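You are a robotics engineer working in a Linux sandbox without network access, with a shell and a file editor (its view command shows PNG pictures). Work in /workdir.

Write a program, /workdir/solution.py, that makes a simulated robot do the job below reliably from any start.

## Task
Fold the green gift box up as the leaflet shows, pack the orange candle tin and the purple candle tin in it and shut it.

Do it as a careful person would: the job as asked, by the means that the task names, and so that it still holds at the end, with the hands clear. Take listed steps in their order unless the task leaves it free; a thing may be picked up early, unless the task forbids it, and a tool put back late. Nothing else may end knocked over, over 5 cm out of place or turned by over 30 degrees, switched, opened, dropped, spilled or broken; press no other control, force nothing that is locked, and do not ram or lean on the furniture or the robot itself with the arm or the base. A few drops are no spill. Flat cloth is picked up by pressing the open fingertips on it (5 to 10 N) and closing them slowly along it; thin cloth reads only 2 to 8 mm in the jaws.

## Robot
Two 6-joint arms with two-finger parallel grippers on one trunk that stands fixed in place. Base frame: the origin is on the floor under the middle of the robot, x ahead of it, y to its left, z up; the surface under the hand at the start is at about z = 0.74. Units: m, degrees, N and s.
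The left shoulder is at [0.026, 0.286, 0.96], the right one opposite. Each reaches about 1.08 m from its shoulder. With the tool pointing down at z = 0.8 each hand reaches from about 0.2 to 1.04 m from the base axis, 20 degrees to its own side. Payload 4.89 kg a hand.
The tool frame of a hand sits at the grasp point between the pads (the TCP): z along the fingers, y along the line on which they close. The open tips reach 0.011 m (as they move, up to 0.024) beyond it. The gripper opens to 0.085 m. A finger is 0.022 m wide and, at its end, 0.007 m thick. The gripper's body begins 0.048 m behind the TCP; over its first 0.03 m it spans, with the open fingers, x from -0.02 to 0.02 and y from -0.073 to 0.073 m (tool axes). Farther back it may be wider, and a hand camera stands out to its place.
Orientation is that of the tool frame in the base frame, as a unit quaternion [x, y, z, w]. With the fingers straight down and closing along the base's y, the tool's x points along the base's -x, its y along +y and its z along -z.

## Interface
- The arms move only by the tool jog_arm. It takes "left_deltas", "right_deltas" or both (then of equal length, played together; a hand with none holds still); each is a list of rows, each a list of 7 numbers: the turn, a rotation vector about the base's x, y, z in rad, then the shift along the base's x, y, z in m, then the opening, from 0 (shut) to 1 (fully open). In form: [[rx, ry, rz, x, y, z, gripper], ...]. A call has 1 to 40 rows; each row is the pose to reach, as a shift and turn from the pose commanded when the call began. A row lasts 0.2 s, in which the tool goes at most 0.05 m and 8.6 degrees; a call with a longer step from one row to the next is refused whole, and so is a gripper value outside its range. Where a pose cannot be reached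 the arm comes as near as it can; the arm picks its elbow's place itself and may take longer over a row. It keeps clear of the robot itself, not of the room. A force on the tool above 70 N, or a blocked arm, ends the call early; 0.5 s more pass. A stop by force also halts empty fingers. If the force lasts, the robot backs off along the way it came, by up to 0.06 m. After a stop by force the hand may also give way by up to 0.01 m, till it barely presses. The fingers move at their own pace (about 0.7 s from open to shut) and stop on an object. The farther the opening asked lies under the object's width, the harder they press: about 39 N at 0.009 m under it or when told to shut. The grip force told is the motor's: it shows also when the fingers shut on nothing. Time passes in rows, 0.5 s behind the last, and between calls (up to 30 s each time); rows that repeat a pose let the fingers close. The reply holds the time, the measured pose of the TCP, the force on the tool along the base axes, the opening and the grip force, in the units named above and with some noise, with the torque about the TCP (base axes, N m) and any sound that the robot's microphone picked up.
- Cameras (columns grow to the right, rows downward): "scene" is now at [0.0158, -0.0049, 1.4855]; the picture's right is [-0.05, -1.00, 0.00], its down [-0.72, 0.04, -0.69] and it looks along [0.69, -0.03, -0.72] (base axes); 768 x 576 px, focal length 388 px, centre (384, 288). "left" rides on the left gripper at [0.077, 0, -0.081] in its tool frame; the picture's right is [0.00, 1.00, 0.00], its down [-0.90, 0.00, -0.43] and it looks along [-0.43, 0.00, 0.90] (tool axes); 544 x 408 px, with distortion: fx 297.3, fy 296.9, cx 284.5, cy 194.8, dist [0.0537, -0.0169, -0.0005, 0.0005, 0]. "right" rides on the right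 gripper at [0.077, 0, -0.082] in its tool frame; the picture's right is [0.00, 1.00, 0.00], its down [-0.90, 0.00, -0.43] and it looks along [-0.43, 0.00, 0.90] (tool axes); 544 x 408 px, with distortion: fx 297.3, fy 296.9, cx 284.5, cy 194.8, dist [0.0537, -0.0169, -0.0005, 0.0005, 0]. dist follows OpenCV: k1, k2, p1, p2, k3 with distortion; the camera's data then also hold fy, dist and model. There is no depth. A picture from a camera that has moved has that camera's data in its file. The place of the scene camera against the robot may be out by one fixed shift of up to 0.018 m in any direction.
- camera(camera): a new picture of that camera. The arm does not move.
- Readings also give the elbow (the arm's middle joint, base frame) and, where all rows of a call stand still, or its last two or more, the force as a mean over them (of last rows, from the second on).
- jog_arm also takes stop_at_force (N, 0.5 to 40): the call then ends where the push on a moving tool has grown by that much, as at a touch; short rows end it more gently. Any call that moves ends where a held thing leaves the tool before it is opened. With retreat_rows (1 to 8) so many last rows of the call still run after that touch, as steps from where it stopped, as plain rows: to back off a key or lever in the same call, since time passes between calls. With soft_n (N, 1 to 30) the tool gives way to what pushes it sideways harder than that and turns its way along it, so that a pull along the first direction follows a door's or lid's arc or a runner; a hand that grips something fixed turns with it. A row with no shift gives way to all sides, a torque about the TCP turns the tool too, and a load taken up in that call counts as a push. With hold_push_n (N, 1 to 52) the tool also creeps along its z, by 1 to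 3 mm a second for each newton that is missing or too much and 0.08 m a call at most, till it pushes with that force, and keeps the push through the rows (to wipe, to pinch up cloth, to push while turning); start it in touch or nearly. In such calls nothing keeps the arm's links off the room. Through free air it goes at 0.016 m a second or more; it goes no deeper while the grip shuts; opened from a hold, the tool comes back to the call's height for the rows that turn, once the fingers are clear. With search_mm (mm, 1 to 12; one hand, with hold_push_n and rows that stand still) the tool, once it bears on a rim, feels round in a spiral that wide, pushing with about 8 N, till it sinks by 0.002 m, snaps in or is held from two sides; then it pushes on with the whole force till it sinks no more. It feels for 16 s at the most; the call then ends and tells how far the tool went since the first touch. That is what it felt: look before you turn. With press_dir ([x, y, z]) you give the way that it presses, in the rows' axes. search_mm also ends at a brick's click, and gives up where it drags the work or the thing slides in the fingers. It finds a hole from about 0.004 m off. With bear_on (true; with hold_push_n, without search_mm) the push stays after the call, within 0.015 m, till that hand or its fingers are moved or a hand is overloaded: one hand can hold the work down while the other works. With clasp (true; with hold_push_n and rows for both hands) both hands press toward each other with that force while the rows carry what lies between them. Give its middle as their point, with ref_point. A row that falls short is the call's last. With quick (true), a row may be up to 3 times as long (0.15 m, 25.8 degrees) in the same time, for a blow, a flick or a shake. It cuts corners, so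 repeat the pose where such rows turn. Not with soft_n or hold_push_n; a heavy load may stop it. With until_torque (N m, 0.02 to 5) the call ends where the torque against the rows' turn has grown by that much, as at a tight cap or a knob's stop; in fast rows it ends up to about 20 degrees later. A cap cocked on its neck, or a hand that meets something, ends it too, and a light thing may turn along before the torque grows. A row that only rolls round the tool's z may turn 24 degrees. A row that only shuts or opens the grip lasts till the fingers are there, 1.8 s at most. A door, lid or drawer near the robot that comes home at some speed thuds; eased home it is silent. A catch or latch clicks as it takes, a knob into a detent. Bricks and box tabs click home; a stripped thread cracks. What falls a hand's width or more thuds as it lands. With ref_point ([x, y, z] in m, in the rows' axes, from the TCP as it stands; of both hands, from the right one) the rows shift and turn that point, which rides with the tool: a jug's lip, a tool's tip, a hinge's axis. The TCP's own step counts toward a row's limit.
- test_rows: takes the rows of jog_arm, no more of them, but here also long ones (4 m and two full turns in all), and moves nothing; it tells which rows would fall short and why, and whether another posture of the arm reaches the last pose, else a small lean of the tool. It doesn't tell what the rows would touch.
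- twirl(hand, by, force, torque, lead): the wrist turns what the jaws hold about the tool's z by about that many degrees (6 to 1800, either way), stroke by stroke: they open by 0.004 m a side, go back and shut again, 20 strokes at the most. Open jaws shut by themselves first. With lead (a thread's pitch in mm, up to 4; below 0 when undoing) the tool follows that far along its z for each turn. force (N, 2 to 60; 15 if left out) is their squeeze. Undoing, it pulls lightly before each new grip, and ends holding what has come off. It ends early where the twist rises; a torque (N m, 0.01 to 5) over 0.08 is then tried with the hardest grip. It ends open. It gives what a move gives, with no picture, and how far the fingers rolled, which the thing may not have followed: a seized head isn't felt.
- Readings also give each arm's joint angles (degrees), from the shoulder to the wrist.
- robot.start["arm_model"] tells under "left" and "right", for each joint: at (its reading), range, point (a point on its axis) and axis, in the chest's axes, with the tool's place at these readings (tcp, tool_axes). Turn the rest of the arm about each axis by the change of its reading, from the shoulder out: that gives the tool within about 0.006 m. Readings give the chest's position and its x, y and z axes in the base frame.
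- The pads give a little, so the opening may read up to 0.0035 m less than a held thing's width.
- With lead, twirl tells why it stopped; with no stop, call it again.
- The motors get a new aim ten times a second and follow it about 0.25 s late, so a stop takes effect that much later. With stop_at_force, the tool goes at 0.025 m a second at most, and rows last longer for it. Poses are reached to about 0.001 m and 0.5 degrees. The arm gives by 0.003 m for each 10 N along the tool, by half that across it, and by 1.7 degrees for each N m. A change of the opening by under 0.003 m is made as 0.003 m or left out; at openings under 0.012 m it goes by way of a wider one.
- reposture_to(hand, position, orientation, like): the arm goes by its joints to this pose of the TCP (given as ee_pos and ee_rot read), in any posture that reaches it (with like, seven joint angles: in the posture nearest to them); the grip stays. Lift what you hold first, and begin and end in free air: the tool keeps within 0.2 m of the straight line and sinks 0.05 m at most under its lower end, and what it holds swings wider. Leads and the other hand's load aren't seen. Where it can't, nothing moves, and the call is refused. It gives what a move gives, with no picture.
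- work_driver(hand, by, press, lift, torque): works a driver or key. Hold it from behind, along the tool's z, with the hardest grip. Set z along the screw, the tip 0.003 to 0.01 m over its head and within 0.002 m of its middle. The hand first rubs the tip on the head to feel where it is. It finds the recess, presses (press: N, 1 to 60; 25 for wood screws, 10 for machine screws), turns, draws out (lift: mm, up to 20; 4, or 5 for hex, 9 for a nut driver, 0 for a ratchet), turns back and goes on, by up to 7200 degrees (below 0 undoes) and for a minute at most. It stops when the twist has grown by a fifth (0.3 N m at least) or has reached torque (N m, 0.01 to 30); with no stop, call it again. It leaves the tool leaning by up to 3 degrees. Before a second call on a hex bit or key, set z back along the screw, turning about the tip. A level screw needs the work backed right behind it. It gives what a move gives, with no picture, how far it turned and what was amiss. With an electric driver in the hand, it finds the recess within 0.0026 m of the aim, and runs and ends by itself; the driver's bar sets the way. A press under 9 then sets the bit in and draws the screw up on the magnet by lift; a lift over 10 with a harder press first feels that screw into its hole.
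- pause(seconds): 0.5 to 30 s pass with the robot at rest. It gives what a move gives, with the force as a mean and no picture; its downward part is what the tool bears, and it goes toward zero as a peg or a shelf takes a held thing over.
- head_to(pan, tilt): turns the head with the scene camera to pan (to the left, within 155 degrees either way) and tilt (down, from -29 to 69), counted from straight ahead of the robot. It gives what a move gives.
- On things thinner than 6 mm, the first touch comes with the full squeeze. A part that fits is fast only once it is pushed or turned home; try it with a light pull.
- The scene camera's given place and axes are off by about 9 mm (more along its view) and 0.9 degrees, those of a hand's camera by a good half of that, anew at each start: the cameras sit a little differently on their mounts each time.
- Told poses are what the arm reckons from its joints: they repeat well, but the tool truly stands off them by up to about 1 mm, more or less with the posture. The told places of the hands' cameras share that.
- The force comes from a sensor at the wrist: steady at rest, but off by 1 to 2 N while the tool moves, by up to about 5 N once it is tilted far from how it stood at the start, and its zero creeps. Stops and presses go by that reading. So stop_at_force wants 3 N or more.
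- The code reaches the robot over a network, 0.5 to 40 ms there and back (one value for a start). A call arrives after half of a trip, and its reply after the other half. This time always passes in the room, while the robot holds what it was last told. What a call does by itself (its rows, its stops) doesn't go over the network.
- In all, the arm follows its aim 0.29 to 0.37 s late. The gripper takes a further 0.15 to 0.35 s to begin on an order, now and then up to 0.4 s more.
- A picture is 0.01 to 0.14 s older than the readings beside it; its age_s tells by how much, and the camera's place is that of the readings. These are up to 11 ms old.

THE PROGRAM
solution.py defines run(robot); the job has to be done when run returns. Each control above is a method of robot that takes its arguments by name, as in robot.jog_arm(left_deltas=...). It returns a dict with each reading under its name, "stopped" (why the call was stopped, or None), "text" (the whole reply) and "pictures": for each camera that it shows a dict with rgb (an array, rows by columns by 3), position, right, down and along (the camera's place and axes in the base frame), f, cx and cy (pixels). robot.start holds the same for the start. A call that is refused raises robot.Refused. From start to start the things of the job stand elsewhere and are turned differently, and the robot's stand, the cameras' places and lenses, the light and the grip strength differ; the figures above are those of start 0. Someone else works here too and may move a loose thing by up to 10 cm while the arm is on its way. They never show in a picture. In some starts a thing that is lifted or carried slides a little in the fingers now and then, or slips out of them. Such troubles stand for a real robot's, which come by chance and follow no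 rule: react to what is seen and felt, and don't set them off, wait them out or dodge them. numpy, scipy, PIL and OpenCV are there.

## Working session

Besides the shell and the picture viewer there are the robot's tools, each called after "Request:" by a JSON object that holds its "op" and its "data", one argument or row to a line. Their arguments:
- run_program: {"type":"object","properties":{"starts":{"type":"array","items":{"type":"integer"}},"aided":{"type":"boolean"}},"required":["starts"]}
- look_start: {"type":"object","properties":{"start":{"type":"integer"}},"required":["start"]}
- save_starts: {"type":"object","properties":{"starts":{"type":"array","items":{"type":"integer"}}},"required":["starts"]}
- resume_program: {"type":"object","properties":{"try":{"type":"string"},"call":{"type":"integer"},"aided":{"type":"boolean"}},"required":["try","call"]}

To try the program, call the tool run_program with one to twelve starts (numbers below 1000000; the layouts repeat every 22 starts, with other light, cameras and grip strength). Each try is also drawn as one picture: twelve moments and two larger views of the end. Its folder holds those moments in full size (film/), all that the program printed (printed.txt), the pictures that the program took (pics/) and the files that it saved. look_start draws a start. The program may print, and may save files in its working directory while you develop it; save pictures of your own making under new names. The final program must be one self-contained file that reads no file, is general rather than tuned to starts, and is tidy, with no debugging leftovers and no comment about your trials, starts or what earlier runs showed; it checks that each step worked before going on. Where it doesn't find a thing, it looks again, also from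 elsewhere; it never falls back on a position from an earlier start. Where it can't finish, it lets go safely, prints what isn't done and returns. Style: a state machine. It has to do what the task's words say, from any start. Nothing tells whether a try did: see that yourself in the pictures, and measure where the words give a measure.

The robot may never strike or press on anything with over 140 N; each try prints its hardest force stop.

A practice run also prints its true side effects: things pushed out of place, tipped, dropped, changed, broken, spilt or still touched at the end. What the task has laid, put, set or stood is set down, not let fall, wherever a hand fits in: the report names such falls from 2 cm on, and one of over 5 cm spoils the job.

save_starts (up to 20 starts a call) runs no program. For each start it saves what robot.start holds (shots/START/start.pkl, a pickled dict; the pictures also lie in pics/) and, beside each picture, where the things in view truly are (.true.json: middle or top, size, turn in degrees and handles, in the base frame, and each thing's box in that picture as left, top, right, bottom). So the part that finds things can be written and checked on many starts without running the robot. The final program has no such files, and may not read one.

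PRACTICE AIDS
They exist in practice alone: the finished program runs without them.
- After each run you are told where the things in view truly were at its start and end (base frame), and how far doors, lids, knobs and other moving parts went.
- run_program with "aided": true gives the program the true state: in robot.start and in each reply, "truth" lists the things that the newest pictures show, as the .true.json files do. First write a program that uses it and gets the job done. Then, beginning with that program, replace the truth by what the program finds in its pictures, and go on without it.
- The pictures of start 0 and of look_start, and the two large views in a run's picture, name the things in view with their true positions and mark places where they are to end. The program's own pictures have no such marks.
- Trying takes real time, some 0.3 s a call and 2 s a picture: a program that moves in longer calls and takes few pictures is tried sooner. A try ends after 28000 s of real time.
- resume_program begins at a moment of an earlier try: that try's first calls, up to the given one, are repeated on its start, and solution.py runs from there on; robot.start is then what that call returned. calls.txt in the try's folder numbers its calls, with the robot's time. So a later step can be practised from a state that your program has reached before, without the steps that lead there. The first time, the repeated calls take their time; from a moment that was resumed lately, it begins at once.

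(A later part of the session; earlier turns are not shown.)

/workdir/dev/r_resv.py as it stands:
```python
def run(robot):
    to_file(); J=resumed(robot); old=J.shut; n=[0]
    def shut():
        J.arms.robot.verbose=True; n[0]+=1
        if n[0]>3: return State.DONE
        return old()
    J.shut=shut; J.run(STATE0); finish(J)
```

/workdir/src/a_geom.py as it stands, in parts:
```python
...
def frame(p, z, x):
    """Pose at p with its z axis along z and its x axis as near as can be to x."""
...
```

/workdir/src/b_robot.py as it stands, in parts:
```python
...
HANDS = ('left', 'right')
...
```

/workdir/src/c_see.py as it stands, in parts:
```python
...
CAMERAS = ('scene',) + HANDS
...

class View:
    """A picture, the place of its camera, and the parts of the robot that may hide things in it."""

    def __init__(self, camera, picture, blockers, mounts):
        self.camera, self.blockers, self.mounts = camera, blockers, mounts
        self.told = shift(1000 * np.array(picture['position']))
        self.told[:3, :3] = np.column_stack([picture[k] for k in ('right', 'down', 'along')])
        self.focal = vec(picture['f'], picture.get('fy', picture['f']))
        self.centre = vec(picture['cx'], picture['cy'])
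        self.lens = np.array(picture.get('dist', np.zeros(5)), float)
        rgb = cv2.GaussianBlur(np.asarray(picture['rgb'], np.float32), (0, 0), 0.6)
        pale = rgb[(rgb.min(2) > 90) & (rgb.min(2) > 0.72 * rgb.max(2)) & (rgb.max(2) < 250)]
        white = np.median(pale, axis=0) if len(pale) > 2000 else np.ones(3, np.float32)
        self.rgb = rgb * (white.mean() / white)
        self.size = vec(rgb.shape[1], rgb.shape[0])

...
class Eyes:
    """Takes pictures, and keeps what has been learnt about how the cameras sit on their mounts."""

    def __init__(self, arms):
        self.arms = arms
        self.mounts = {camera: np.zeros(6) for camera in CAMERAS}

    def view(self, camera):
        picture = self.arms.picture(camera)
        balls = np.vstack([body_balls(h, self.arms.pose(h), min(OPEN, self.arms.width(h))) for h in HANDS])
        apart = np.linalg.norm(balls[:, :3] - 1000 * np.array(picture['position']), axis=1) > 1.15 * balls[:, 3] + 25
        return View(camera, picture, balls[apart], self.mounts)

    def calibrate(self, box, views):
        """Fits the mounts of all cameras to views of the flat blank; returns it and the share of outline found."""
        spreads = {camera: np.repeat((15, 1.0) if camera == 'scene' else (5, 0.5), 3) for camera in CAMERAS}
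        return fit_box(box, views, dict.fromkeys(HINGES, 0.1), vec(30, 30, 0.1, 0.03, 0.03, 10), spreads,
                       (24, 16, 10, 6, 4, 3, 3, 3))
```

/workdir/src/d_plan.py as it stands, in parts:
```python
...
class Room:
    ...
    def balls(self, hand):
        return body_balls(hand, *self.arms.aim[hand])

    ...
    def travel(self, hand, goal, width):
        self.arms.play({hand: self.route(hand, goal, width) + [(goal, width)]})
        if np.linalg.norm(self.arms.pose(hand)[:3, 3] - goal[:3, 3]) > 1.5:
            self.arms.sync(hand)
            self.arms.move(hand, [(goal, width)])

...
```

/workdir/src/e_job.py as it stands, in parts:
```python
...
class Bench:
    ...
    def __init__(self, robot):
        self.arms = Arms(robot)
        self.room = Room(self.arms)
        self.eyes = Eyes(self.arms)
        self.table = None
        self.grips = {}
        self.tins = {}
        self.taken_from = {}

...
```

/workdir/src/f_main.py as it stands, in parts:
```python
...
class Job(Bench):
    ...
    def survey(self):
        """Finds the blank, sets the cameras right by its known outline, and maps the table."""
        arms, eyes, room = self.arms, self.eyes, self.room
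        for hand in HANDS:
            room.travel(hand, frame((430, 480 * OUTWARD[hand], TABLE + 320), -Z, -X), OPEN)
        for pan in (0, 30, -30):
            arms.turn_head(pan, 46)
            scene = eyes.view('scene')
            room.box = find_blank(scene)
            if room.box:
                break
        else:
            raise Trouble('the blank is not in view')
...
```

View /workdir/pics/extremes.png

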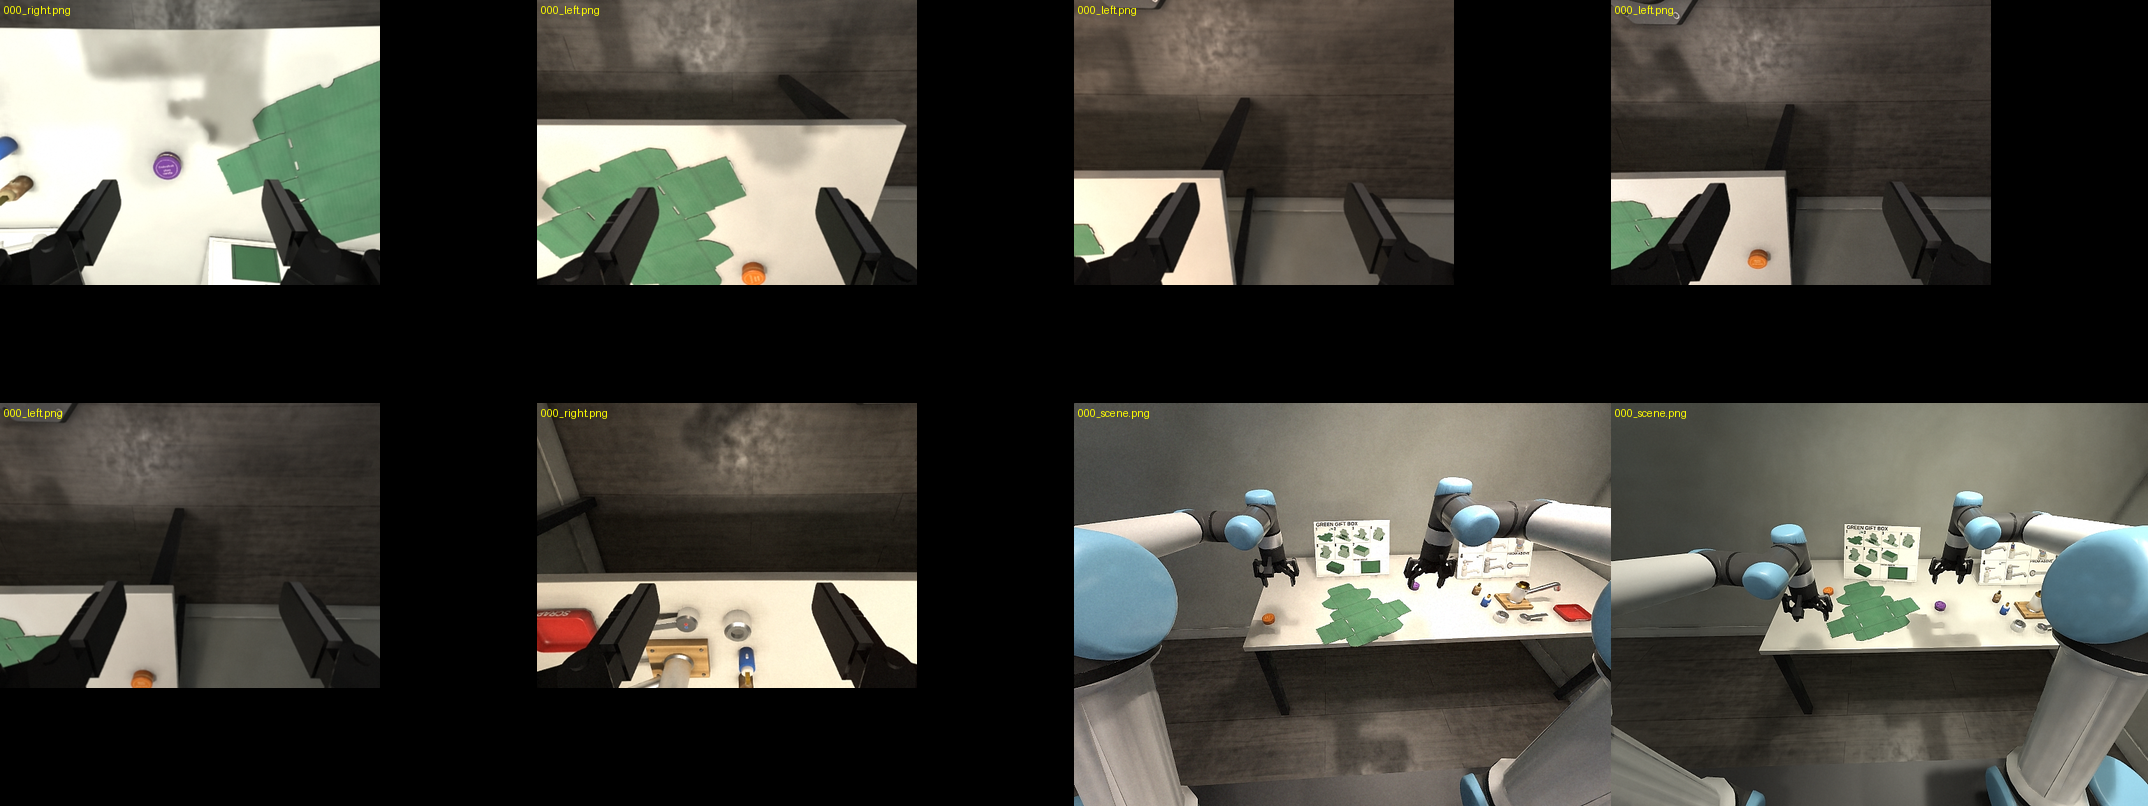

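```bash
cd /workdir && cat > dev/wb3.py <<'EOF'
import sys,glob,json,numpy as np,cv2
from PIL import Image
np.set_printoptions(suppress=True,linewidth=150)
for d in sys.argv[1:]:
    for cam in ('scene','left','right'):
        A=[];first=None
        for f in sorted(glob.glob(f'{d}/pics/*_{cam}.png'))[1:]:
            rgb=cv2.GaussianBlur(np.asarray(Image.open(f).convert('RGB'),np.float32),(0,0),0.6)
            if first is None:
                m=(rgb.min(2)>0.8*np.percentile(rgb.min(2),90))&(rgb.max(2)<250); first=np.median(rgb[m],0); n=m.sum()
            pale=rgb[(rgb.min(2)>90)&(rgb.min(2)>0.72*rgb.max(2))&(rgb.max(2)<250)]
            if len(pale)>2000: w=np.median(pale,0); A.append((w[0]/w[1],w[2]/w[1],w[1]))
        print(d[5:],cam,len(A),'first',(first/first[1])[[0,2]].round(2),first[1].round(),n,np.percentile(A,[0,10,50,90,100],axis=0).T.round(2).tolist() if A else None)
EOF
python3 dev/wb3.py runs/069_start886 runs/069_start891 runs/069_start892 runs/069_start894 runs/069_start895 runs/062_start440 runs/062_start447; cat dev/l3.py; cat src/b_robot.py
```

```text
069_start886 scene 36 first [1.09 0.91] 192.0 57446 [[0.97, 1.04, 1.07, 1.07, 1.08], [0.9, 0.92, 0.93, 0.93, 0.94], [134.3, 134.9, 139.68, 148.96, 162.72]]
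069_start886 left 44 first [1.08 0.9 ] 192.0 73867 [[1.05, 1.07, 1.08, 1.08, 1.09], [0.87, 0.89, 0.89, 0.9, 0.9], [107.45, 151.07, 162.37, 176.04, 184.46]]
069_start886 right 42 first [1.   0.92] 143.0 76817 [[0.99, 0.99, 1.0, 1.0, 1.0], [0.91, 0.92, 0.92, 0.92, 0.93], [115.41, 136.97, 152.21, 166.25, 176.2]]
069_start891 scene 38 first [1.03 0.95] 179.0 65774 [[1.03, 1.03, 1.03, 1.03, 1.03], [0.91, 0.91, 0.91, 0.92, 0.92], [120.66, 121.8, 123.49, 125.47, 127.52]]
069_start891 left 44 first [1.09 0.88] 194.0 87051 [[1.08, 1.09, 1.09, 1.1, 1.1], [0.86, 0.87, 0.87, 0.87, 0.88], [115.25, 157.13, 166.52, 176.43, 188.97]]
069_start891 right 46 first [1.05 0.91] 168.0 78018 [[1.05, 1.05, 1.05, 1.05, 1.05], [0.9, 0.9, 0.91, 0.91, 0.91], [139.09, 153.56, 178.27, 191.06, 197.42]]
069_start892 scene 37 first [1.12 0.88] 190.0 41645 [[1.07, 1.08, 1.09, 1.1, 1.1], [0.86, 0.86, 0.86, 0.88, 0.88], [135.0, 136.77, 138.01, 141.4, 142.53]]
069_start892 left 43 first [1.05 0.91] 188.0 74407 [[1.02, 1.05, 1.05, 1.05, 1.05], [0.89, 0.91, 0.91, 0.91, 0.91], [110.82, 159.06, 172.6, 183.44, 196.87]]
069_start892 right 44 first [1.06 0.9 ] 195.0 83438 [[1.05, 1.06, 1.06, 1.06, 1.06], [0.89, 0.9, 0.91, 0.91, 0.91], [139.72, 170.07, 198.24, 209.16, 214.29]]
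069_start894 scene 36 first [1.05 0.9 ] 196.0 64643 [[1.02, 1.04, 1.04, 1.05, 1.05], [0.86, 0.86, 0.88, 0.9, 0.91], [127.28, 129.08, 132.01, 141.48, 149.72]]
069_start894 left 42 first [1.06 0.91] 185.0 87332 [[1.03, 1.06, 1.06, 1.07, 1.07], [0.88, 0.9, 0.91, 0.91, 0.91], [113.77, 161.18, 171.61, 180.25, 191.44]]
069_start894 right 44 first [1.07 0.9 ] 191.0 87984 [[1.07, 1.07, 1.08, 1.08, 1.08], [0.89, 0.9, 0.9, 0.9, 0.91], [127.99, 163.47, 186.84, 199.12, 203.66]]
069_start895 scene 38 first [1.06 0.93] 195.0 46900 [[1.03, 1.04, 1.04, 1.04, 1.05], [0.88, 0.88, 0.89, 0.89, 0.9], [133.78, 134.64, 135.84, 138.61, 140.52]]
069_start895 left 46 first [0.99 0.95] 201.0 81064 [[0.96, 0.99, 0.99, 0.99, 1.0], [0.93, 0.94, 0.95, 0.95, 0.95], [107.5, 150.74, 172.87, 187.8, 192.63]]
069_start895 right 46 first [1.06 0.91] 182.0 89530 [[1.06, 1.06, 1.07, 1.07, 1.08], [0.9, 0.9, 0.91, 0.91, 0.91], [132.21, 164.55, 180.1, 192.0, 205.23]]
062_start440 scene 38 first [1.   0.93] 189.0 68365 [[0.98, 0.98, 0.99, 0.99, 1.0], [0.91, 0.92, 0.93, 0.94, 0.95], [120.05, 120.54, 125.27, 128.63, 139.91]]
062_start440 left 44 first [1.09 0.89] 198.0 71174 [[1.06, 1.09, 1.09, 1.09, 1.1], [0.87, 0.88, 0.88, 0.88, 0.89], [113.52, 151.46, 163.99, 184.12, 193.09]]
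062_start440 right 46 first [1.06 0.89] 176.0 76517 [[1.05, 1.05, 1.06, 1.06, 1.07], [0.88, 0.89, 0.89, 0.89, 0.9], [125.57, 164.64, 183.92, 203.63, 213.45]]
062_start447 scene 36 first [1.1  0.89] 178.0 75382 [[1.04, 1.06, 1.08, 1.09, 1.1], [0.88, 0.89, 0.89, 0.91, 0.92], [127.98, 135.92, 147.09, 151.14, 154.13]]
062_start447 left 42 first [1.08 0.89] 197.0 93965 [[1.07, 1.08, 1.08, 1.08, 1.09], [0.86, 0.88, 0.88, 0.88, 0.89], [111.37, 148.29, 164.04, 178.02, 188.39]]
062_start447 right 42 first [1.04 0.9 ] 183.0 91092 [[1.04, 1.04, 1.04, 1.04, 1.05], [0.9, 0.9, 0.9, 0.91, 0.91], [131.07, 173.88, 190.7, 202.08, 217.25]]
from looks import *
rng=np.random.default_rng(0)
mode=sys.argv[1]
for run in sys.argv[2:]:
  print(run)
  for call,vs,guess,doubts,tb,held in truths(run):
    views=vs(); t=time.time()
    clean=min(np.linalg.norm(v.pose[:3,3]-guess.pose[:3,3]) for v in views)>420 and not held
    if mode=='move':
        if held: continue
        a=rng.uniform(0,360); guess=guess.changed(shift(rng.uniform(25,100)*vec(cos(a),sin(a),0))@guess.pose@turn(Z,rng.uniform(-25,25)))
    if mode=='fold':
        if not clean: continue
        hs=[h for h in tb.seen if tb.angles[h]>20 and not (h[:3] in('top','inn') or 'ear' in h and tb.angles['outer'+h[-1]]>60)] or ['front']; h=hs[rng.integers(len(hs))]
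        guess=guess.changed(**{h:0 if tb.angles[h]>20 else 85}); print('  ',h,end=' ')
    try: b=locate(guess,views,clean)
    except Trouble as e: print(call,e); continue
    print(call,'clean' if clean else '',b.pose[:2,3]-tb.pose[:2,3],'%.1f'%wrap(yaw_of(b.pose)-yaw_of(tb.pose)),*['%s%+.0f'%(h,b.angles[h]-tb.angles[h]) for h in tb.seen if abs(b.angles[h]-tb.angles[h])>3.5],*['(%s%+.0f)'%(h,b.angles[h]-tb.angles[h]) for h in HINGES if h not in tb.seen and abs(b.angles[h]-tb.angles[h])>12],'%.1fs'%(time.time()-t))


# ------------------------------------------------------------------ the robot

HANDS = ('left', 'right')
OTHER = {'left': 'right', 'right': 'left'}
OUTWARD = {'left': 1, 'right': -1}


class Trouble(Exception):
    """A step did not come out as it should."""


def tool_path(start, waypoints, step=40, turn_step=8):
    """Rows (pose, opening) from a start row through waypoints, in steps no longer than given."""
    rows, (T0, w0) = [], start
    for T1, w1 in waypoints:
        n = max(np.linalg.norm(T1[:3, 3] - T0[:3, 3]) / step, np.degrees(np.linalg.norm(rotvec(T0, T1))) / turn_step)
        n = max(1, int(np.ceil(n - 1e-6)))
        rows += [(blend(T0, T1, k / n), w0 + (w1 - w0) * k / n) for k in range(1, n + 1)]
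        T0, w0 = T1, w1
    return rows


class Arms:
    """Moves the hands through absolute poses and keeps the latest readings."""

    def __init__(self, robot):
        self.robot, self.reply = robot, robot.start
        self.aim = {h: (self.pose(h), min(OPEN, self.width(h))) for h in HANDS}
        self.loads = {}
        self.clicks = 0

    def pose(self, hand):
        T = shift(1000 * np.array(self.reply[hand + '_ee_pos']))
        T[:3, :3] = Rotation.from_quat(self.reply[hand + '_ee_rot']).as_matrix()
        return T

    def width(self, hand):
        return 1000 * self.reply[hand + '_grip_width']

    def force(self, hand):
        return np.array(self.reply.get(hand + '_mean force') or self.reply[hand + '_wrist_force'], float)

    def sync(self, hand):
        self.aim[hand] = (self.pose(hand), self.aim[hand][1])

    def play(self, rows, **options):
        """Plays rows for one or both hands; returns True if a touch that was asked for ended them.

        The robot also stops when something leaves a hand that only bore on it; the rows then go on.
        """
        total = max(len(r) for r in rows.values())
        rows = {h: r + r[-1:] * (total - len(r)) for h, r in rows.items()}
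        done = alarms = 0
        while done < total:
            n = min(40, total - done)
            for h, r in rows.items():
                turned = [np.linalg.norm(rotvec(self.aim[h][0], T)) > 2.8 for T, _ in r[done:done + n]]
                n = turned.index(True) if any(turned) else n
            self.jog({h: r[done:done + n] for h, r in rows.items()}, options)
            stopped = self.reply['stopped']
            if stopped and 'left the tool' in stopped and alarms < 5:
                alarms += 1
                self.check_loads()
                row = re.search(r'row (\d+)', stopped)
                done += (min(n, int(row.group(1))) if row else n) - 1
                for h, r in rows.items():
                    self.aim[h] = (self.pose(h), r[done][1])
                    self.jog({h: tool_path(self.aim[h], [r[done]], 20, 6)}, {})
                    self.aim[h] = r[done]
                continue
            done += n
            self.check_loads()
            astray = False
            for h, r in rows.items():
                self.aim[h] = r[done - 1]
                short = (np.linalg.norm(self.pose(h)[:3, 3] - r[done - 1][0][:3, 3]) > 15
                         or np.linalg.norm(rotvec(self.pose(h), r[done - 1][0])) > 0.12)
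                if short or stopped or 'hold_push_n' in options:
                    self.sync(h)
                astray |= short
            if stopped and 'stop_at_force' in options and 'blocked' not in stopped:
                return True
            if stopped or (astray and not options):
                raise Trouble(stopped or 'a hand did not get where it was sent')
        return False

    def jog(self, rows, options):
        deltas = {h + '_deltas': [[*rotvec(self.aim[h][0], T).tolist(),
                                   *((T[:3, 3] - self.aim[h][0][:3, 3]) / 1000).tolist(),
                                   float(np.clip(w / OPEN, 0, 1))] for T, w in r] for h, r in rows.items()}
        self.take(self.robot.jog_arm(**deltas, **options))

    def take(self, reply):
        self.reply = reply
        self.clicks += sum(line.count('click') for line in reply['text'].splitlines() if line.startswith('heard'))

    def check_loads(self):
        for hand, least in self.loads.items():
            if self.width(hand) < least:
                for h in HANDS:
                    self.sync(h)
                raise Trouble(f'the {hand} hand lost what it held')

    def move(self, hand, waypoints, step=40, turn_step=8, **options):
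        return self.play({hand: tool_path(self.aim[hand], waypoints, step, turn_step)}, **options)

    def grip(self, hand, width):
        return self.play({hand: [(self.aim[hand][0], width)]})

    def pause(self, seconds):
        self.take(self.robot.pause(seconds=seconds))

    def turn_head(self, pan, tilt):
        self.take(self.robot.head_to(pan=pan, tilt=tilt))

    def picture(self, camera):
        reply = self.robot.camera(camera=camera)
        self.take({**self.reply, **reply})
        return reply['pictures'][camera]
```

```bash
cd /workdir && cat dev/r_truth.py; cat mk.sh; cat mkfinal.py; ls dev; ls runs/061_start1 runs/063_start440
```

```text
def run(robot):
    to_file(); J=TJob(robot); J.run(); finish(J)
#!/bin/sh
cd /workdir; cat src/a_geom.py src/b_robot.py src/c_see.py src/d_plan.py src/e_job.py src/f_main.py dev/dbg.py dev/truthjob.py "$@" > solution.py; python3 -c "import ast;ast.parse(open('/workdir/solution.py').read())"
import re,ast
src=''.join(open('/workdir/src/'+f).read() for f in ('a_geom.py','b_robot.py','c_see.py','d_plan.py','e_job.py','f_main.py'))
lines=[l for l in src.split('\n') if not re.match(r'\s*self\.note(_\w+)?\(',l)]
src='\n'.join(lines)
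src=src.replace('def run(self, state=State.SURVEY):','def run(self):').replace('tries, upset = Counter(), False','state, tries, upset = State.SURVEY, Counter(), False')
src=src.rstrip('\n')+'\n\n\ndef run(robot):\n    Job(robot).run()\n'
tree=ast.parse(src)
assert 'note' not in src.replace('notch','')
open('/workdir/solution.py','w').write(src)
names=[n.name for n in ast.walk(tree) if isinstance(n,(ast.FunctionDef,ast.ClassDef))]+[t.id for n in tree.body if isinstance(n,ast.Assign) for x in n.targets for t in ast.walk(x) if isinstance(t,ast.Name)]+[a.asname or a.name for n in tree.body if isinstance(n,(ast.Import,ast.ImportFrom)) for a in n.names]
print('unused:',[n for n in names if len(re.findall(r'\b'+n+r'\b',src))<2], 'lines',src.count('\n'),'longest',max(map(len,src.split('\n'))))
blob.py
common.py
dbg.py
e1.py
e10.py
e11.py
e12.py
e13.py
e14.py
e15.py
e16.py
e17.py
e18.py
e19.py
e2.py
e20.py
e21.py
e22.py
e23.py
e24.py
e25.py
e26.py
e27.py
e28.py
e29.py
e3.py
e30.py
e31.py
e4.py
e5.py
e6.py
e7.py
e8.py
e9.py
fake.py
final_v1.py
final_v2.py
g1.py
g2.py
g3.py
g4.py
h1.py
h2.py
h3.py
h4.py
h5.py
h6.py
k1.py
k2.py
k3.py
k4.py
k5.py
k6.py
k7.py
k8.py
kin.py
l1.py
l2.py
l3.py
l4.py
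lib0.py
looks.py
mkresume.py
mont.py
p1.py
p2.py
p3.py
r_ajar.py
r_drop.py
r_fine.py
r_res.py
r_resv.py
r_truth.py
r_verb.py
show.sh
src_v1
t1.py
t2.py
t3.py
t4.py
t5.py
t6.py
t7.py
t8.py
truthjob.py
wb.py
wb2.py
wb3.py
x1.py
x2.py
x3.py
runs/061_start1:
calls.txt
dev.txt
film
film.png
log.pkl
pics
printed.txt
solution.py

runs/063_start440:
calls.txt
dev.txt
film
film.png
log.pkl
pics
printed.txt
solution.py
```

```bash
cd /workdir && cat src/a_geom.py src/d_plan.py
```

```text
"""Fold the green gift box, pack the two candle tins in it and shut it.

Lengths are in mm and angles in degrees, except at the robot's interface.
The box frame has u to the right, v toward the lid and z up; its origin is the
middle of the base, in the mid-plane of the card.
"""
import re
from collections import Counter
from enum import Enum
from functools import cached_property, lru_cache
from itertools import product

import cv2
import numpy as np
from scipy.spatial.distance import cdist
from scipy.spatial.transform import Rotation

# ------------------------------------------------------------------ geometry

X, Y, Z = np.eye(3)


def vec(*a):
    return np.array(a, float)


def unit(v):
    v = np.asarray(v, float)
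    return v / np.linalg.norm(v)


def sin(a):
    return np.sin(np.radians(a))


def cos(a):
    return np.cos(np.radians(a))


def azimuth(v):
    return np.degrees(np.arctan2(v[1], v[0]))


def yaw_of(pose):
    return azimuth(pose[:3, 0])


def wrap(a):
    return (a + 180) % 360 - 180


def cross(a, b):
    return np.array([a[1] * b[2] - a[2] * b[1], a[2] * b[0] - a[0] * b[2], a[0] * b[1] - a[1] * b[0]])


def shift(p):
    T = np.eye(4)
    T[:3, 3] = p
    return T


def turn(axis, angle, about=(0, 0, 0)):
    """Rotation about the line along a unit axis through a point."""
    x, y, z = axis
    K = np.array([[0, -z, y], [z, 0, -x], [-y, x, 0]])
    T = np.eye(4)
    T[:3, :3] += sin(angle) * K + (1 - cos(angle)) * K @ K
    T[:3, 3] = about - T[:3, :3] @ about
    return T


def frame(p, z, x):
    """Pose at p with its z axis along z and its x axis as near as can be to x."""
    z = unit(z)
    x = unit(x - z * np.dot(x, z))
    T = shift(p)
    T[:3, :3] = np.column_stack([x, cross(z, x), z])
    return T


def inv(T):
    U = np.eye(4)
    U[:3, :3] = T[:3, :3].T
    U[:3, 3] = -U[:3, :3] @ T[:3, 3]
    return U


def apply(T, points):
    return np.asarray(points, float) @ T[:3, :3].T + T[:3, 3]


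def rotvec(A, B):
    """Rotation vector (rad, base axes) that takes pose A's axes to pose B's."""
    return Rotation.from_matrix(B[:3, :3] @ A[:3, :3].T).as_rotvec()


def blend(A, B, t):
    T = shift(A[:3, 3] + t * (B[:3, 3] - A[:3, 3]))
    T[:3, :3] = Rotation.from_rotvec(t * rotvec(A, B)).as_matrix() @ A[:3, :3]
    return T


# ------------------------------------------------------------------ the box

CARD = 2.9
HALF = CARD / 2


class Panel:
    """A convex piece of the blank, hinged to its parent. `out` points from the hinge into it."""

    def __init__(self, parent, hinge, out, outline):
        self.parent, self.hinge, self.out = parent, vec(*hinge, 0), vec(*out, 0)
        self.axis = cross(self.out, Z)
        pts = np.array(outline, float)
        if np.sum(pts[:, 0] * np.roll(pts[:, 1], -1) - pts[:, 1] * np.roll(pts[:, 0], -1)) < 0:
            pts = pts[::-1]
        self.outline = pts
        self.corners = np.column_stack([pts, np.zeros(len(pts))])
        self.low, self.high = self.corners.min(0) - HALF, self.corners.max(0) + HALF


def blank_panels():
    def both(half):
        return half + [(-u, v) for u, v in half[::-1]]

    panels = {
        'base': Panel(None, (0, 0), (1, 0), both([(88.3, -54), (88.3, 54)])),
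        'front': Panel('base', (0, -54), (0, -1), both([(85, -120.5), (85, -54)])),
        'back': Panel('base', (0, 54), (0, 1), both([(85, 54), (85, 121.2)])),
        'lid': Panel('back', (0, 121.2), (0, 1), both([(76.5, 121.2), (76.5, 225.5)])),
        'tuck': Panel('lid', (0, 225.5), (0, 1),
                      both([(71, 225.5), (71, 262), (69, 272), (63.5, 280), (56, 284.3), (47, 285.5)])),
    }
    ear = [(85, 57), (130, 57), (133.5, 61), (133.5, 103), (109, 116.3), (85, 118)]
    wing = [(76.5, 123), (88, 126), (100, 132), (110, 140), (121, 151.5), (133.5, 168.5), (133.5, 198), (76.5, 218)]
    for s, side in ((1, 'R'), (-1, 'L')):
        def add(name, parent, u, outline):
            panels[name + side] = Panel(parent, (s * u, 0), (s, 0), [(s * a, b) for a, b in outline])
        add('frontear', 'front', 85, [(u, -v) for u, v in ear])
        add('backear', 'back', 85, ear)
        add('wing', 'lid', 76.5, wing)
        add('outer', 'base', 88.3, [(88.3, -55), (155.3, -55), (155.3, 55), (88.3, 55)])
        add('top', 'outer' + side, 155.3, [(155.3, -51), (162.1, -51), (162.1, 51), (155.3, 51)])
        add('inner', 'top' + side, 162.1, [(162.1, -51), (225.5, -47.7), (225.5, 47.7), (162.1, 51)])
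    return panels


PANELS = blank_panels()
SIDE = {1: 'R', -1: 'L'}


class Box:
    """Where the box stands (pose of its frame) and how far each of its creases is folded."""

    def __init__(self, pose, angles=None):
        self.pose = pose
        self.angles = {name: 0.0 for name in PANELS}
        self.angles.update(angles or {})

    def changed(self, pose=None, **angles):
        return Box(self.pose if pose is None else pose, {**self.angles, **angles})

    @cached_property
    def frames(self):
        """For each panel, the map from its place in the flat blank to the robot's base frame."""
        out = {}
        for name, p in PANELS.items():
            out[name] = self.pose if p.parent is None else out[p.parent] @ turn(p.axis, self.angles[name], p.hinge)
        return out

    def clearance(self, balls, skip=(), far=40.0):
        """Gap between balls and the card, or `far` if it is wider."""
        for name, T in self.frames.items():
            if name not in skip:
                panel = PANELS[name]
                q = (balls[:, :3] - T[:3, 3]) @ T[:3, :3]
                near = (np.maximum(panel.low - q, q - panel.high).max(1) - balls[:, 3]) < far
                if near.any():
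                    far = min(far, (panel_distance(panel, q[near]) - balls[near, 3]).min())
        return far


def panel_distance(panel, q):
    a = panel.outline
    e = np.roll(a, -1, 0) - a
    d = q[:, None, :2] - a
    t = np.clip((d * e).sum(2) / (e * e).sum(1), 0, 1)
    flat = np.linalg.norm(d - t[..., None] * e, axis=2).min(1)
    flat[(e[:, 0] * d[..., 1] - e[:, 1] * d[..., 0] >= 0).all(1)] = 0
    return np.hypot(flat, np.maximum(np.abs(q[:, 2]) - HALF, 0))


# ------------------------------------------------------------------ hands and arms

OPEN = 85.0
SHOULDER = vec(60, -420, 960)
JOINT_LOW, JOINT_HIGH = vec(-170, -95, 2, -66, -170, -175), vec(170, 112, 158, 273, 170, 175)


def reach(width):
    """How far the fingertips stand beyond the TCP at an opening."""
    return np.sqrt(57.5 ** 2 - (width / 2 - 5.7) ** 2) - 33.5


@lru_cache(None)
def hand_balls(width):
    """The gripper and its camera as balls (x, y, z, radius) in the tool frame."""
    d, h = reach(width), width / 2
    knuckle = vec(52 + 0.13 * width, -64 - 0.1 * width)
    finger = [(x, h + 3.5, d - z, 3.5) for x in (-7.5, 0, 7.5) for z in (3.5, 12, 22, 32)]
    finger += [(x, h + 8, d - z, r) for x in (-4, 4) for z, r in ((10, 4), (20, 5), (31, 6.5))]
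    finger += [(x, h + y, d - z, 7) for x in (-7, 7) for y, z in ((7, 44), (16, 47.5), (25, 51))]
    for t in (0, 0.33, 0.66):
        finger += [(x, (h + 7) * (1 - t) + 13.2 * t, (d - 44) * (1 - t) - 77.5 * t, 7) for x in (-13, 13)]
    for t in (0.33, 0.66, 1):
        finger += [(x, *(vec(h + 25, d - 51) * (1 - t) + knuckle * t), 9) for x in (-5, 5)]
    finger += [(0, *(knuckle * 0.5 + vec(30.6, -84) * 0.5), 13)]
    balls = finger + [(x, -y, z, r) for x, y, z, r in finger]
    balls += [(x, y, -60, 11) for x in (-9, 9) for y in (-10, 10)]
    balls += [(0, y, -85, 24) for y in (-20, 0, 20)] + [(0, 0, -112, 38), (0, 0, -140, 39)]
    balls += [(-42, y, z, 16) for y in (-10, 10) for z in (-98, -113)]
    balls += [(50, 0, -120, 14)] + [(80, y, -98, 21) for y in (-10, 10)]
    return np.array(balls, float)


MIRROR = np.diag([1.0, -1, 1, 1])


def arm_posture(hand, T):
    """Joint angles, arm balls, and the room left to the end of the reach or the robot's body (wrist not flipped)."""
    if hand == 'left':
        T = MIRROR @ T @ MIRROR
    x, z = T[:3, 0], T[:3, 2]
    wrist = T[:3, 3] - 242 * z
    w = wrist - SHOULDER
    q1 = azimuth(w) - np.degrees(np.arcsin(min(1, 134 / np.hypot(w[0], w[1]))))
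    e, n = vec(cos(q1), sin(q1), 0), vec(-sin(q1), cos(q1), 0)
    link = unit(cross(z, n))
    bend = wrist - 100 * link
    r, h = (bend - SHOULDER) @ e, bend[2] - SHOULDER[2]
    span = np.hypot(r, h)
    q3 = np.degrees(np.arccos(np.clip((span ** 2 - 425 ** 2 - 392 ** 2) / (2 * 425 * 392), -1, 1)))
    q2 = azimuth((h, r)) - azimuth((425 + 392 * cos(q3), 392 * sin(q3)))
    q4 = q2 + q3 + azimuth((link @ e, link[2]))
    q5 = np.degrees(np.arccos(np.clip(z @ n, -1, 1)))
    q6 = azimuth((-x @ link, -x @ cross(z, link)))
    elbow = SHOULDER + 425 * (e * sin(q2) + Z * cos(q2))
    chain = [(elbow + 138 * n, elbow + 7 * n, 62, 3), (elbow + 7 * n, bend - 127 * n, 46, 9),
             (bend - 160 * n, bend + 20 * n, 44, 6), (bend - 20 * link, wrist, 44, 4),
             (wrist - 20 * z, wrist + 70 * z, 42, 4)]
    balls = np.vstack([np.column_stack([np.linspace(a, b, k), np.full(k, rad)]) for a, b, rad, k in chain])
    if hand == 'left':
        balls[:, 1] *= -1
    to_trunk = np.maximum(balls[12:, 0] - balls[12:, 3] - 155, balls[12:, 2] - 1020).min()
    to_head = np.hypot(*balls[0, :2]) - 165
    return vec(q1, q2, q3, q4, q5, q6), balls, min(812 - span, to_trunk, to_head)


def posture_margin(q, spare):
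    """Roughly the degrees or mm left before a joint's end, the end of the room or the wrist's singularity."""
    return min((q - JOINT_LOW).min(), (JOINT_HIGH - q).min(), spare, q[4] - 18, 162 - q[4])


def body_balls(hand, T, width):
    balls = hand_balls(round(width)).copy()
    balls[:, :3] = apply(T, balls[:, :3])
    return np.vstack([balls, arm_posture(hand, T)[1]])


def gap(a, b):
    """Clearance between two sets of balls."""
    return (cdist(a[:, :3], b[:, :3]) - a[:, None, 3] - b[:, 3]).min()


# ------------------------------------------------------------------ keeping clear

def tip_pose(p, z, x, width=0.0):
    """Tool pose whose fingertips, at that opening, are centred on p."""
    z = unit(z)
    return frame(np.array(p, float) - z * reach(width), z, x)


def watch_pose(eye, target, roll=0.0):
    """Tool pose that aims the hand's camera from a place at a point."""
    along = unit(np.subtract(target, eye))
    right = cross(along * (1, 1, 0), along)
    return frame(eye, along, right) @ turn(Z, roll) @ inv(frame((77, 0, -81), (-0.43, 0, 0.9), Y))


def flipped(T):
    """The same grasp with the hand's camera on the other side."""
    return T @ turn(Z, 180)


def backed(T, by):
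    return T @ shift((0, 0, -by))


def raised(T, by):
    return shift((0, 0, by)) @ T


def swing(hand, A, B, t):
    """A pose between two others that lets the last wrist joint go the way it can."""
    z = unit((1 - t) * A[:3, 2] + t * B[:3, 2] - Z * t * (1 - t) * max(0, -A[:3, 2] @ B[:3, 2]) * 4)
    T = frame((1 - t) * A[:3, 3] + t * B[:3, 3], z, X if abs(z[0]) < 0.9 else Y)
    roll = (1 - t) * arm_posture(hand, A)[0][5] + t * arm_posture(hand, B)[0][5] - arm_posture(hand, T)[0][5]
    return T @ turn(Z, roll if hand == 'right' else -roll)


class Room:
    """What the hands have to keep clear of, and ways through it."""

    def __init__(self, arms):
        self.arms = arms
        self.edge = None
        self.box = None
        self.things = np.zeros((0, 4))

    def balls(self, hand):
        return body_balls(hand, *self.arms.aim[hand])

    def clearance(self, hand, T, width, box=None, skip=(), other=None, tips=True):
        """Least margin of a pose to the arm's limits, the table, the box, the other arm and things."""
        q, _, spare = arm_posture(hand, T)
        balls = body_balls(hand, T, width)
        if not tips:
            balls = balls[balls[:, 3] > 6.6]
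        over = balls[:, 2] - TABLE
        if self.edge is not None:
            outside = np.maximum(0, -apply(inv(self.edge), balls[:, :3])[:, 0])
            over = np.where(outside > 0, np.hypot(outside, np.maximum(over, 0)), over)
        margins = [posture_margin(q, spare), (over - balls[:, 3]).min()]
        near = balls[balls[:, 2] - balls[:, 3] < TABLE + 330]
        if box is not None and len(near):
            margins.append(box.clearance(near, skip))
        if other is not None:
            margins.append(gap(balls, other) - 8)
        if len(self.things) and len(near):
            margins.append(gap(near, self.things))
        return min(margins)

    def score(self, hand, poses, width=3, skip=(), other=None):
        """Least margin along (tool pose, box) pairs of a move in which the fingertips may touch."""
        joints = np.array([arm_posture(hand, T)[0] for T, _ in poses])
        if np.abs(np.diff(joints, axis=0)).max(initial=0) > 150:
            return -100.0
        return min(self.clearance(hand, T, width, box, skip, other, tips=False) for T, box in poses)

    def free_rows(self, hand, stops, width):
        rows, (A, _) = [], self.arms.aim[hand]
        for B in stops:
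            n = int(np.ceil(max(np.linalg.norm(B[:3, 3] - A[:3, 3]) / 45,
                                np.degrees(np.arccos(np.clip(A[:3, 2] @ B[:3, 2], -1, 1))) / 8,
                                abs(arm_posture(hand, A)[0][5] - arm_posture(hand, B)[0][5]) / 8, 1)))
            rows += tool_path((A, width), [(swing(hand, A, B, k / n), width) for k in range(1, n + 1)], 48, 8.4)
            A = B
        return rows

    def route(self, hand, goal, width):
        """Rows that take a hand through free air to a pose: the first way that is clear, else the best."""
        start, other = self.arms.aim[hand][0], self.balls(OTHER[hand])
        ends = [self.clearance(hand, T, width, self.box, other=other) for T in (start, goal)]
        ways = [[goal]]
        for top in (TABLE + 140, TABLE + 220, TABLE + 300, TABLE + 370):
            def lifted(T):
                return raised(T, max(0, top - T[2, 3]))
            a, b = lifted(start), lifted(goal)
            ways += [[b, goal], [a, goal], [a, b, goal]]
            for via in (lifted(swing(hand, start, goal, t)) for t in (0.6, 0.8)):
                ways += [[via, goal], [a, via, backed(goal, 70), goal]]
            for out in (280, 420):
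                via = frame((560, OUTWARD[hand] * out, top), -Z, swing(hand, a, b, 0.5)[:3, 0])
                ways += [[via, goal], [a, via, b, goal]]
        best = None
        for way in ways:
            rows = self.free_rows(hand, way, width)
            worst = 1e9
            for T, _ in rows[:-1]:
                allowed = min(12, *(e - 1 + 0.15 * np.linalg.norm(T[:3, 3] - E[:3, 3]) for e, E in zip(ends, (start, goal))))
                worst = min(worst, self.clearance(hand, T, width, self.box, other=other) - allowed)
                if best and worst < best[0]:
                    break
            if best is None or worst > best[0]:
                best = (worst, rows)
            if worst >= 0:
                break
        if best[0] < -8:
            raise Trouble(f'no clear way for the {hand} hand')
        return best[1]

    def travel(self, hand, goal, width):
        self.arms.play({hand: self.route(hand, goal, width) + [(goal, width)]})
        if np.linalg.norm(self.arms.pose(hand)[:3, 3] - goal[:3, 3]) > 1.5:
            self.arms.sync(hand)
            self.arms.move(hand, [(goal, width)])

    def rest_pose(self, hand):
        """Out of the way, with the camera on the box."""
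        return watch_pose((520, 430 * OUTWARD[hand], TABLE + 390), self.box.pose[:3, 3] + 50 * Z + 40 * self.box.pose[:3, 1])


def best_of(options, score, least=0.0, what='a step'):
    """The option with the highest score, which has to reach a least value."""
    scores = [score(o) for o in options]
    if max(scores, default=-np.inf) < least:
        raise Trouble(f'no room for {what} ({max(scores, default=0):.0f})')
    return options[int(np.argmax(scores))]
```

```bash
cd /workdir && cp -r src dev/src_v2 && python3 - <<'EOF'
import re
p='src/c_see.py'; s=open(p).read()
s=s.replace('''class View:
    """A picture, the place of its camera, and the parts of the robot that may hide things in it."""

    def __init__(self, camera, picture, blockers, mounts):
''','''def white_balance(rgb):
    """Channel gains that turn the table white, which is the brightest large thing in a picture of it."""
    weakest = rgb.min(2)
    white = np.median(rgb[weakest >= 0.8 * np.percentile(weakest, 90)], axis=0).astype(np.float32) + 1
    return white.mean() / white


class View:
    """A picture, the place of its camera, and the parts of the robot that may hide things in it."""

    def __init__(self, camera, picture, gains, blockers, mounts):
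''')
s=s.replace('''        pale = rgb[(rgb.min(2) > 90) & (rgb.min(2) > 0.72 * rgb.max(2)) & (rgb.max(2) < 250)]
        white = np.median(pale, axis=0) if len(pale) > 2000 else np.ones(3, np.float32)
        self.rgb = rgb * (white.mean() / white)
''','''        self.rgb = np.minimum(rgb * gains, 255 * gains.min())
''')
s=s.replace('''    """Takes pictures, and keeps what has been learnt about how the cameras sit on their mounts."""
''','''    """Takes pictures, and keeps what has been learnt about the cameras: their colour cast and their mounts."""
''')
s=s.replace('''        self.mounts = {camera: np.zeros(6) for camera in CAMERAS}

    def view(self, camera):
        picture = self.arms.picture(camera)
''','''        self.gains = {}
        self.mounts = {camera: np.zeros(6) for camera in CAMERAS}

    def view(self, camera):
        picture = self.arms.picture(camera)
        if camera not in self.gains:
            self.gains[camera] = white_balance(np.asarray(picture['rgb']))
''')
s=s.replace("return View(camera, picture, balls[apart], self.mounts)","return View(camera, picture, self.gains[camera], balls[apart], self.mounts)")
open(p,'w').write(s)
p='src/f_main.py'; s=open(p).read()
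s=s.replace('''        arms, eyes, room = self.arms, self.eyes, self.room
        for hand in HANDS:
            room.travel(hand, frame((430''','''        self.eyes = Eyes(self.arms)
        arms, eyes, room = self.arms, self.eyes, self.room
        for hand in HANDS:
            room.travel(hand, frame((430''')
open(p,'w').write(s)
EOF
cat dev/truthjob.py; grep -n "View(\|Eyes" dev/dbg.py dev/fake.py dev/r_resv.py dev/mkresume.py
```

```text
class Spy:
    def __init__(s,r): s.r=r; s.start=r.start; s.Refused=r.Refused; s.verbose=False; s.n=0
    def __getattr__(s,n):
        f=getattr(s.r,n)
        def g(**k):
            s.n+=1; r=f(**k); h=[l for l in r.get('text','').split('\n') if l.startswith('heard')]
            if h: print('   >>',s.n,r['time_s'],*h,tstr(r.get('truth')))
            if r.get('stopped') and 'as much as was asked' not in r['stopped']: print('   !!',s.n,r['time_s'],r['stopped'][:110])
            if s.verbose: print('     .',s.n,n,*[h[0]+str(np.round(1000*np.array(r[h+'_ee_pos'])).astype(int))+str(np.round(r[h+'_wrist_force']).astype(int)) for h in HANDS if h+'_deltas' in k],tstr(r.get('truth')))
            return r
        return g
class DEyes(Eyes):
    truth=[]
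    def view(s,camera):
        v=super().view(camera); v.call=s.arms.robot.n; v.truth=s.arms.reply.get('truth') or []; return v
def pack_views(views): return [(v.camera,v.call,v.blockers.astype(np.float32)) for v in views]
def merged(views):
    out={}
    for v in views:
        for t in v.truth: out[(t['name'],str(np.round(t['centre'],2)) if t['name']=='candle tin' else 0)]=t
    return list(out.values())
class TJob(Job):
    drive=False
    def __init__(s,robot):
        super().__init__(Spy(robot)); s.eyes=DEyes(s.arms); s.log=[]; s.tbox=None
        if robot.start.get('truth'): s.tbox=true_box(robot.start['truth'])
    def save(s,*rec):
        s.log.append(rec); pickle.dump(s.log,open('log.pkl','wb'))
    def note_survey(s,views,found):
        e=''
        if s.tbox: s.tbox=true_box(merged(views),s.tbox); e=(s.box.pose[:2,3]-s.tbox.pose[:2,3],'%.1f'%wrap(yaw_of(s.box.pose)-yaw_of(s.tbox.pose)))
        print('survey found %.2f'%found,e,s.eyes.mounts); s.save('survey',pack_views(views),s.box.pose,dict(s.eyes.mounts),merged(views))
    def look(s,thorough=False):
        views=[s.eyes.view(c) for c in CAMERAS]; tr=merged(views); guess=s.box
        if tr: s.tbox=true_box(tr,guess)
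        s.save('look',pack_views(views),(guess.pose,guess.angles),thorough,tr,list(s.grips))
        if s.drive: s.room.box=s.tbox; print(s.arms.robot.n,'look |',tstr(tr))
        else:
            s.room.box=b=locate(guess,views,thorough)
            if tr: print(s.arms.robot.n,'look err',b.pose[:2,3]-s.tbox.pose[:2,3],'%.1f'%wrap(yaw_of(b.pose)-yaw_of(s.tbox.pose)),*['%s%+.0f'%(h,b.angles[h]-s.tbox.angles[h]) for h in s.tbox.seen if abs(b.angles[h]-s.tbox.angles[h])>3.5],'|',tstr(tr))
            else: print(s.arms.robot.n,'look',b.pose[:2,3],'%.1f'%yaw_of(b.pose),*['%s%.0f'%(h,a) for h,a in b.angles.items() if abs(a)>2.5])
        old=dict(s.tins)
        for c in () if s.taken_from else TIN_HUES:
            s.spot_tin(c,views)
            if c in s.tins and (c not in old or np.linalg.norm(old[c]-s.tins[c])>6): print('   tin',c,s.tins[c],np.array(s.in_box(c) or []))
    def spot_tin(s,c,views):
        r=super().spot_tin(c,views); tt=[1000*np.array(t['centre'][:2]) for t in merged(views) if t['name']=='candle tin']
        if len(views)!=3: print('   tin',c,views[0].camera,r,s.tins.get(c),min((s.tins[c]-t for t in tt),key=np.linalg.norm) if r and tt else '',np.array(r and s.in_box(c) or []))
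        return r
    def note_trouble(s,e):
        import traceback; m=' '.join(['TROUBLE',str(s.arms.robot.n),str(e)[:120],'/'.join(x.name for x in traceback.extract_tb(e.__traceback__)[1:])]); print(m); say(m)
        if s.box: rep(s.arms,'   at','lr',s.box.pose)
    def note(s,tag,*hands):
        if tag.isupper(): print('==',tag,'after call',s.arms.robot.n,'t',s.arms.reply['time_s']); s.save('state',tag,s.arms.robot.n,{k:v for k,v in s.__dict__.items() if k in('tins','locked','grips')} and pickle.dumps((s.tins,s.locked,s.presses,s.grips,s.box and (s.box.pose,s.box.angles),s.room.edge,s.eyes.mounts,s.table and s.table.distances,s.arms.aim,s.arms.loads)))
        else: rep(s.arms,'%d %s'%(s.arms.robot.n,tag),''.join(h[0] for h in hands),s.box.pose)
    def restore(s,blob):
        s.tins,s.locked,_,s.grips,b,s.room.edge,m,d,s.arms.aim,s.arms.loads=pickle.loads(blob); s.room.box=Box(*b); s.eyes.mounts.update(m)
        s.table=TableMap.__new__(TableMap); s.table.distances=d; s.avoid_tins()
def resumed(robot,drive=False):
    J=TJob(robot); J.restore(BLOB); J.arms.robot.n=CALL0; J.drive=drive; J.tbox=J.box; return J
dev/fake.py:43:        S.Eyes.view=lambda *a:None; s.events=[]
dev/fake.py:45:        v=S.View('scene',s.arms.robot.start['pictures']['scene'],np.zeros((0,4)),s.eyes.mounts)
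```

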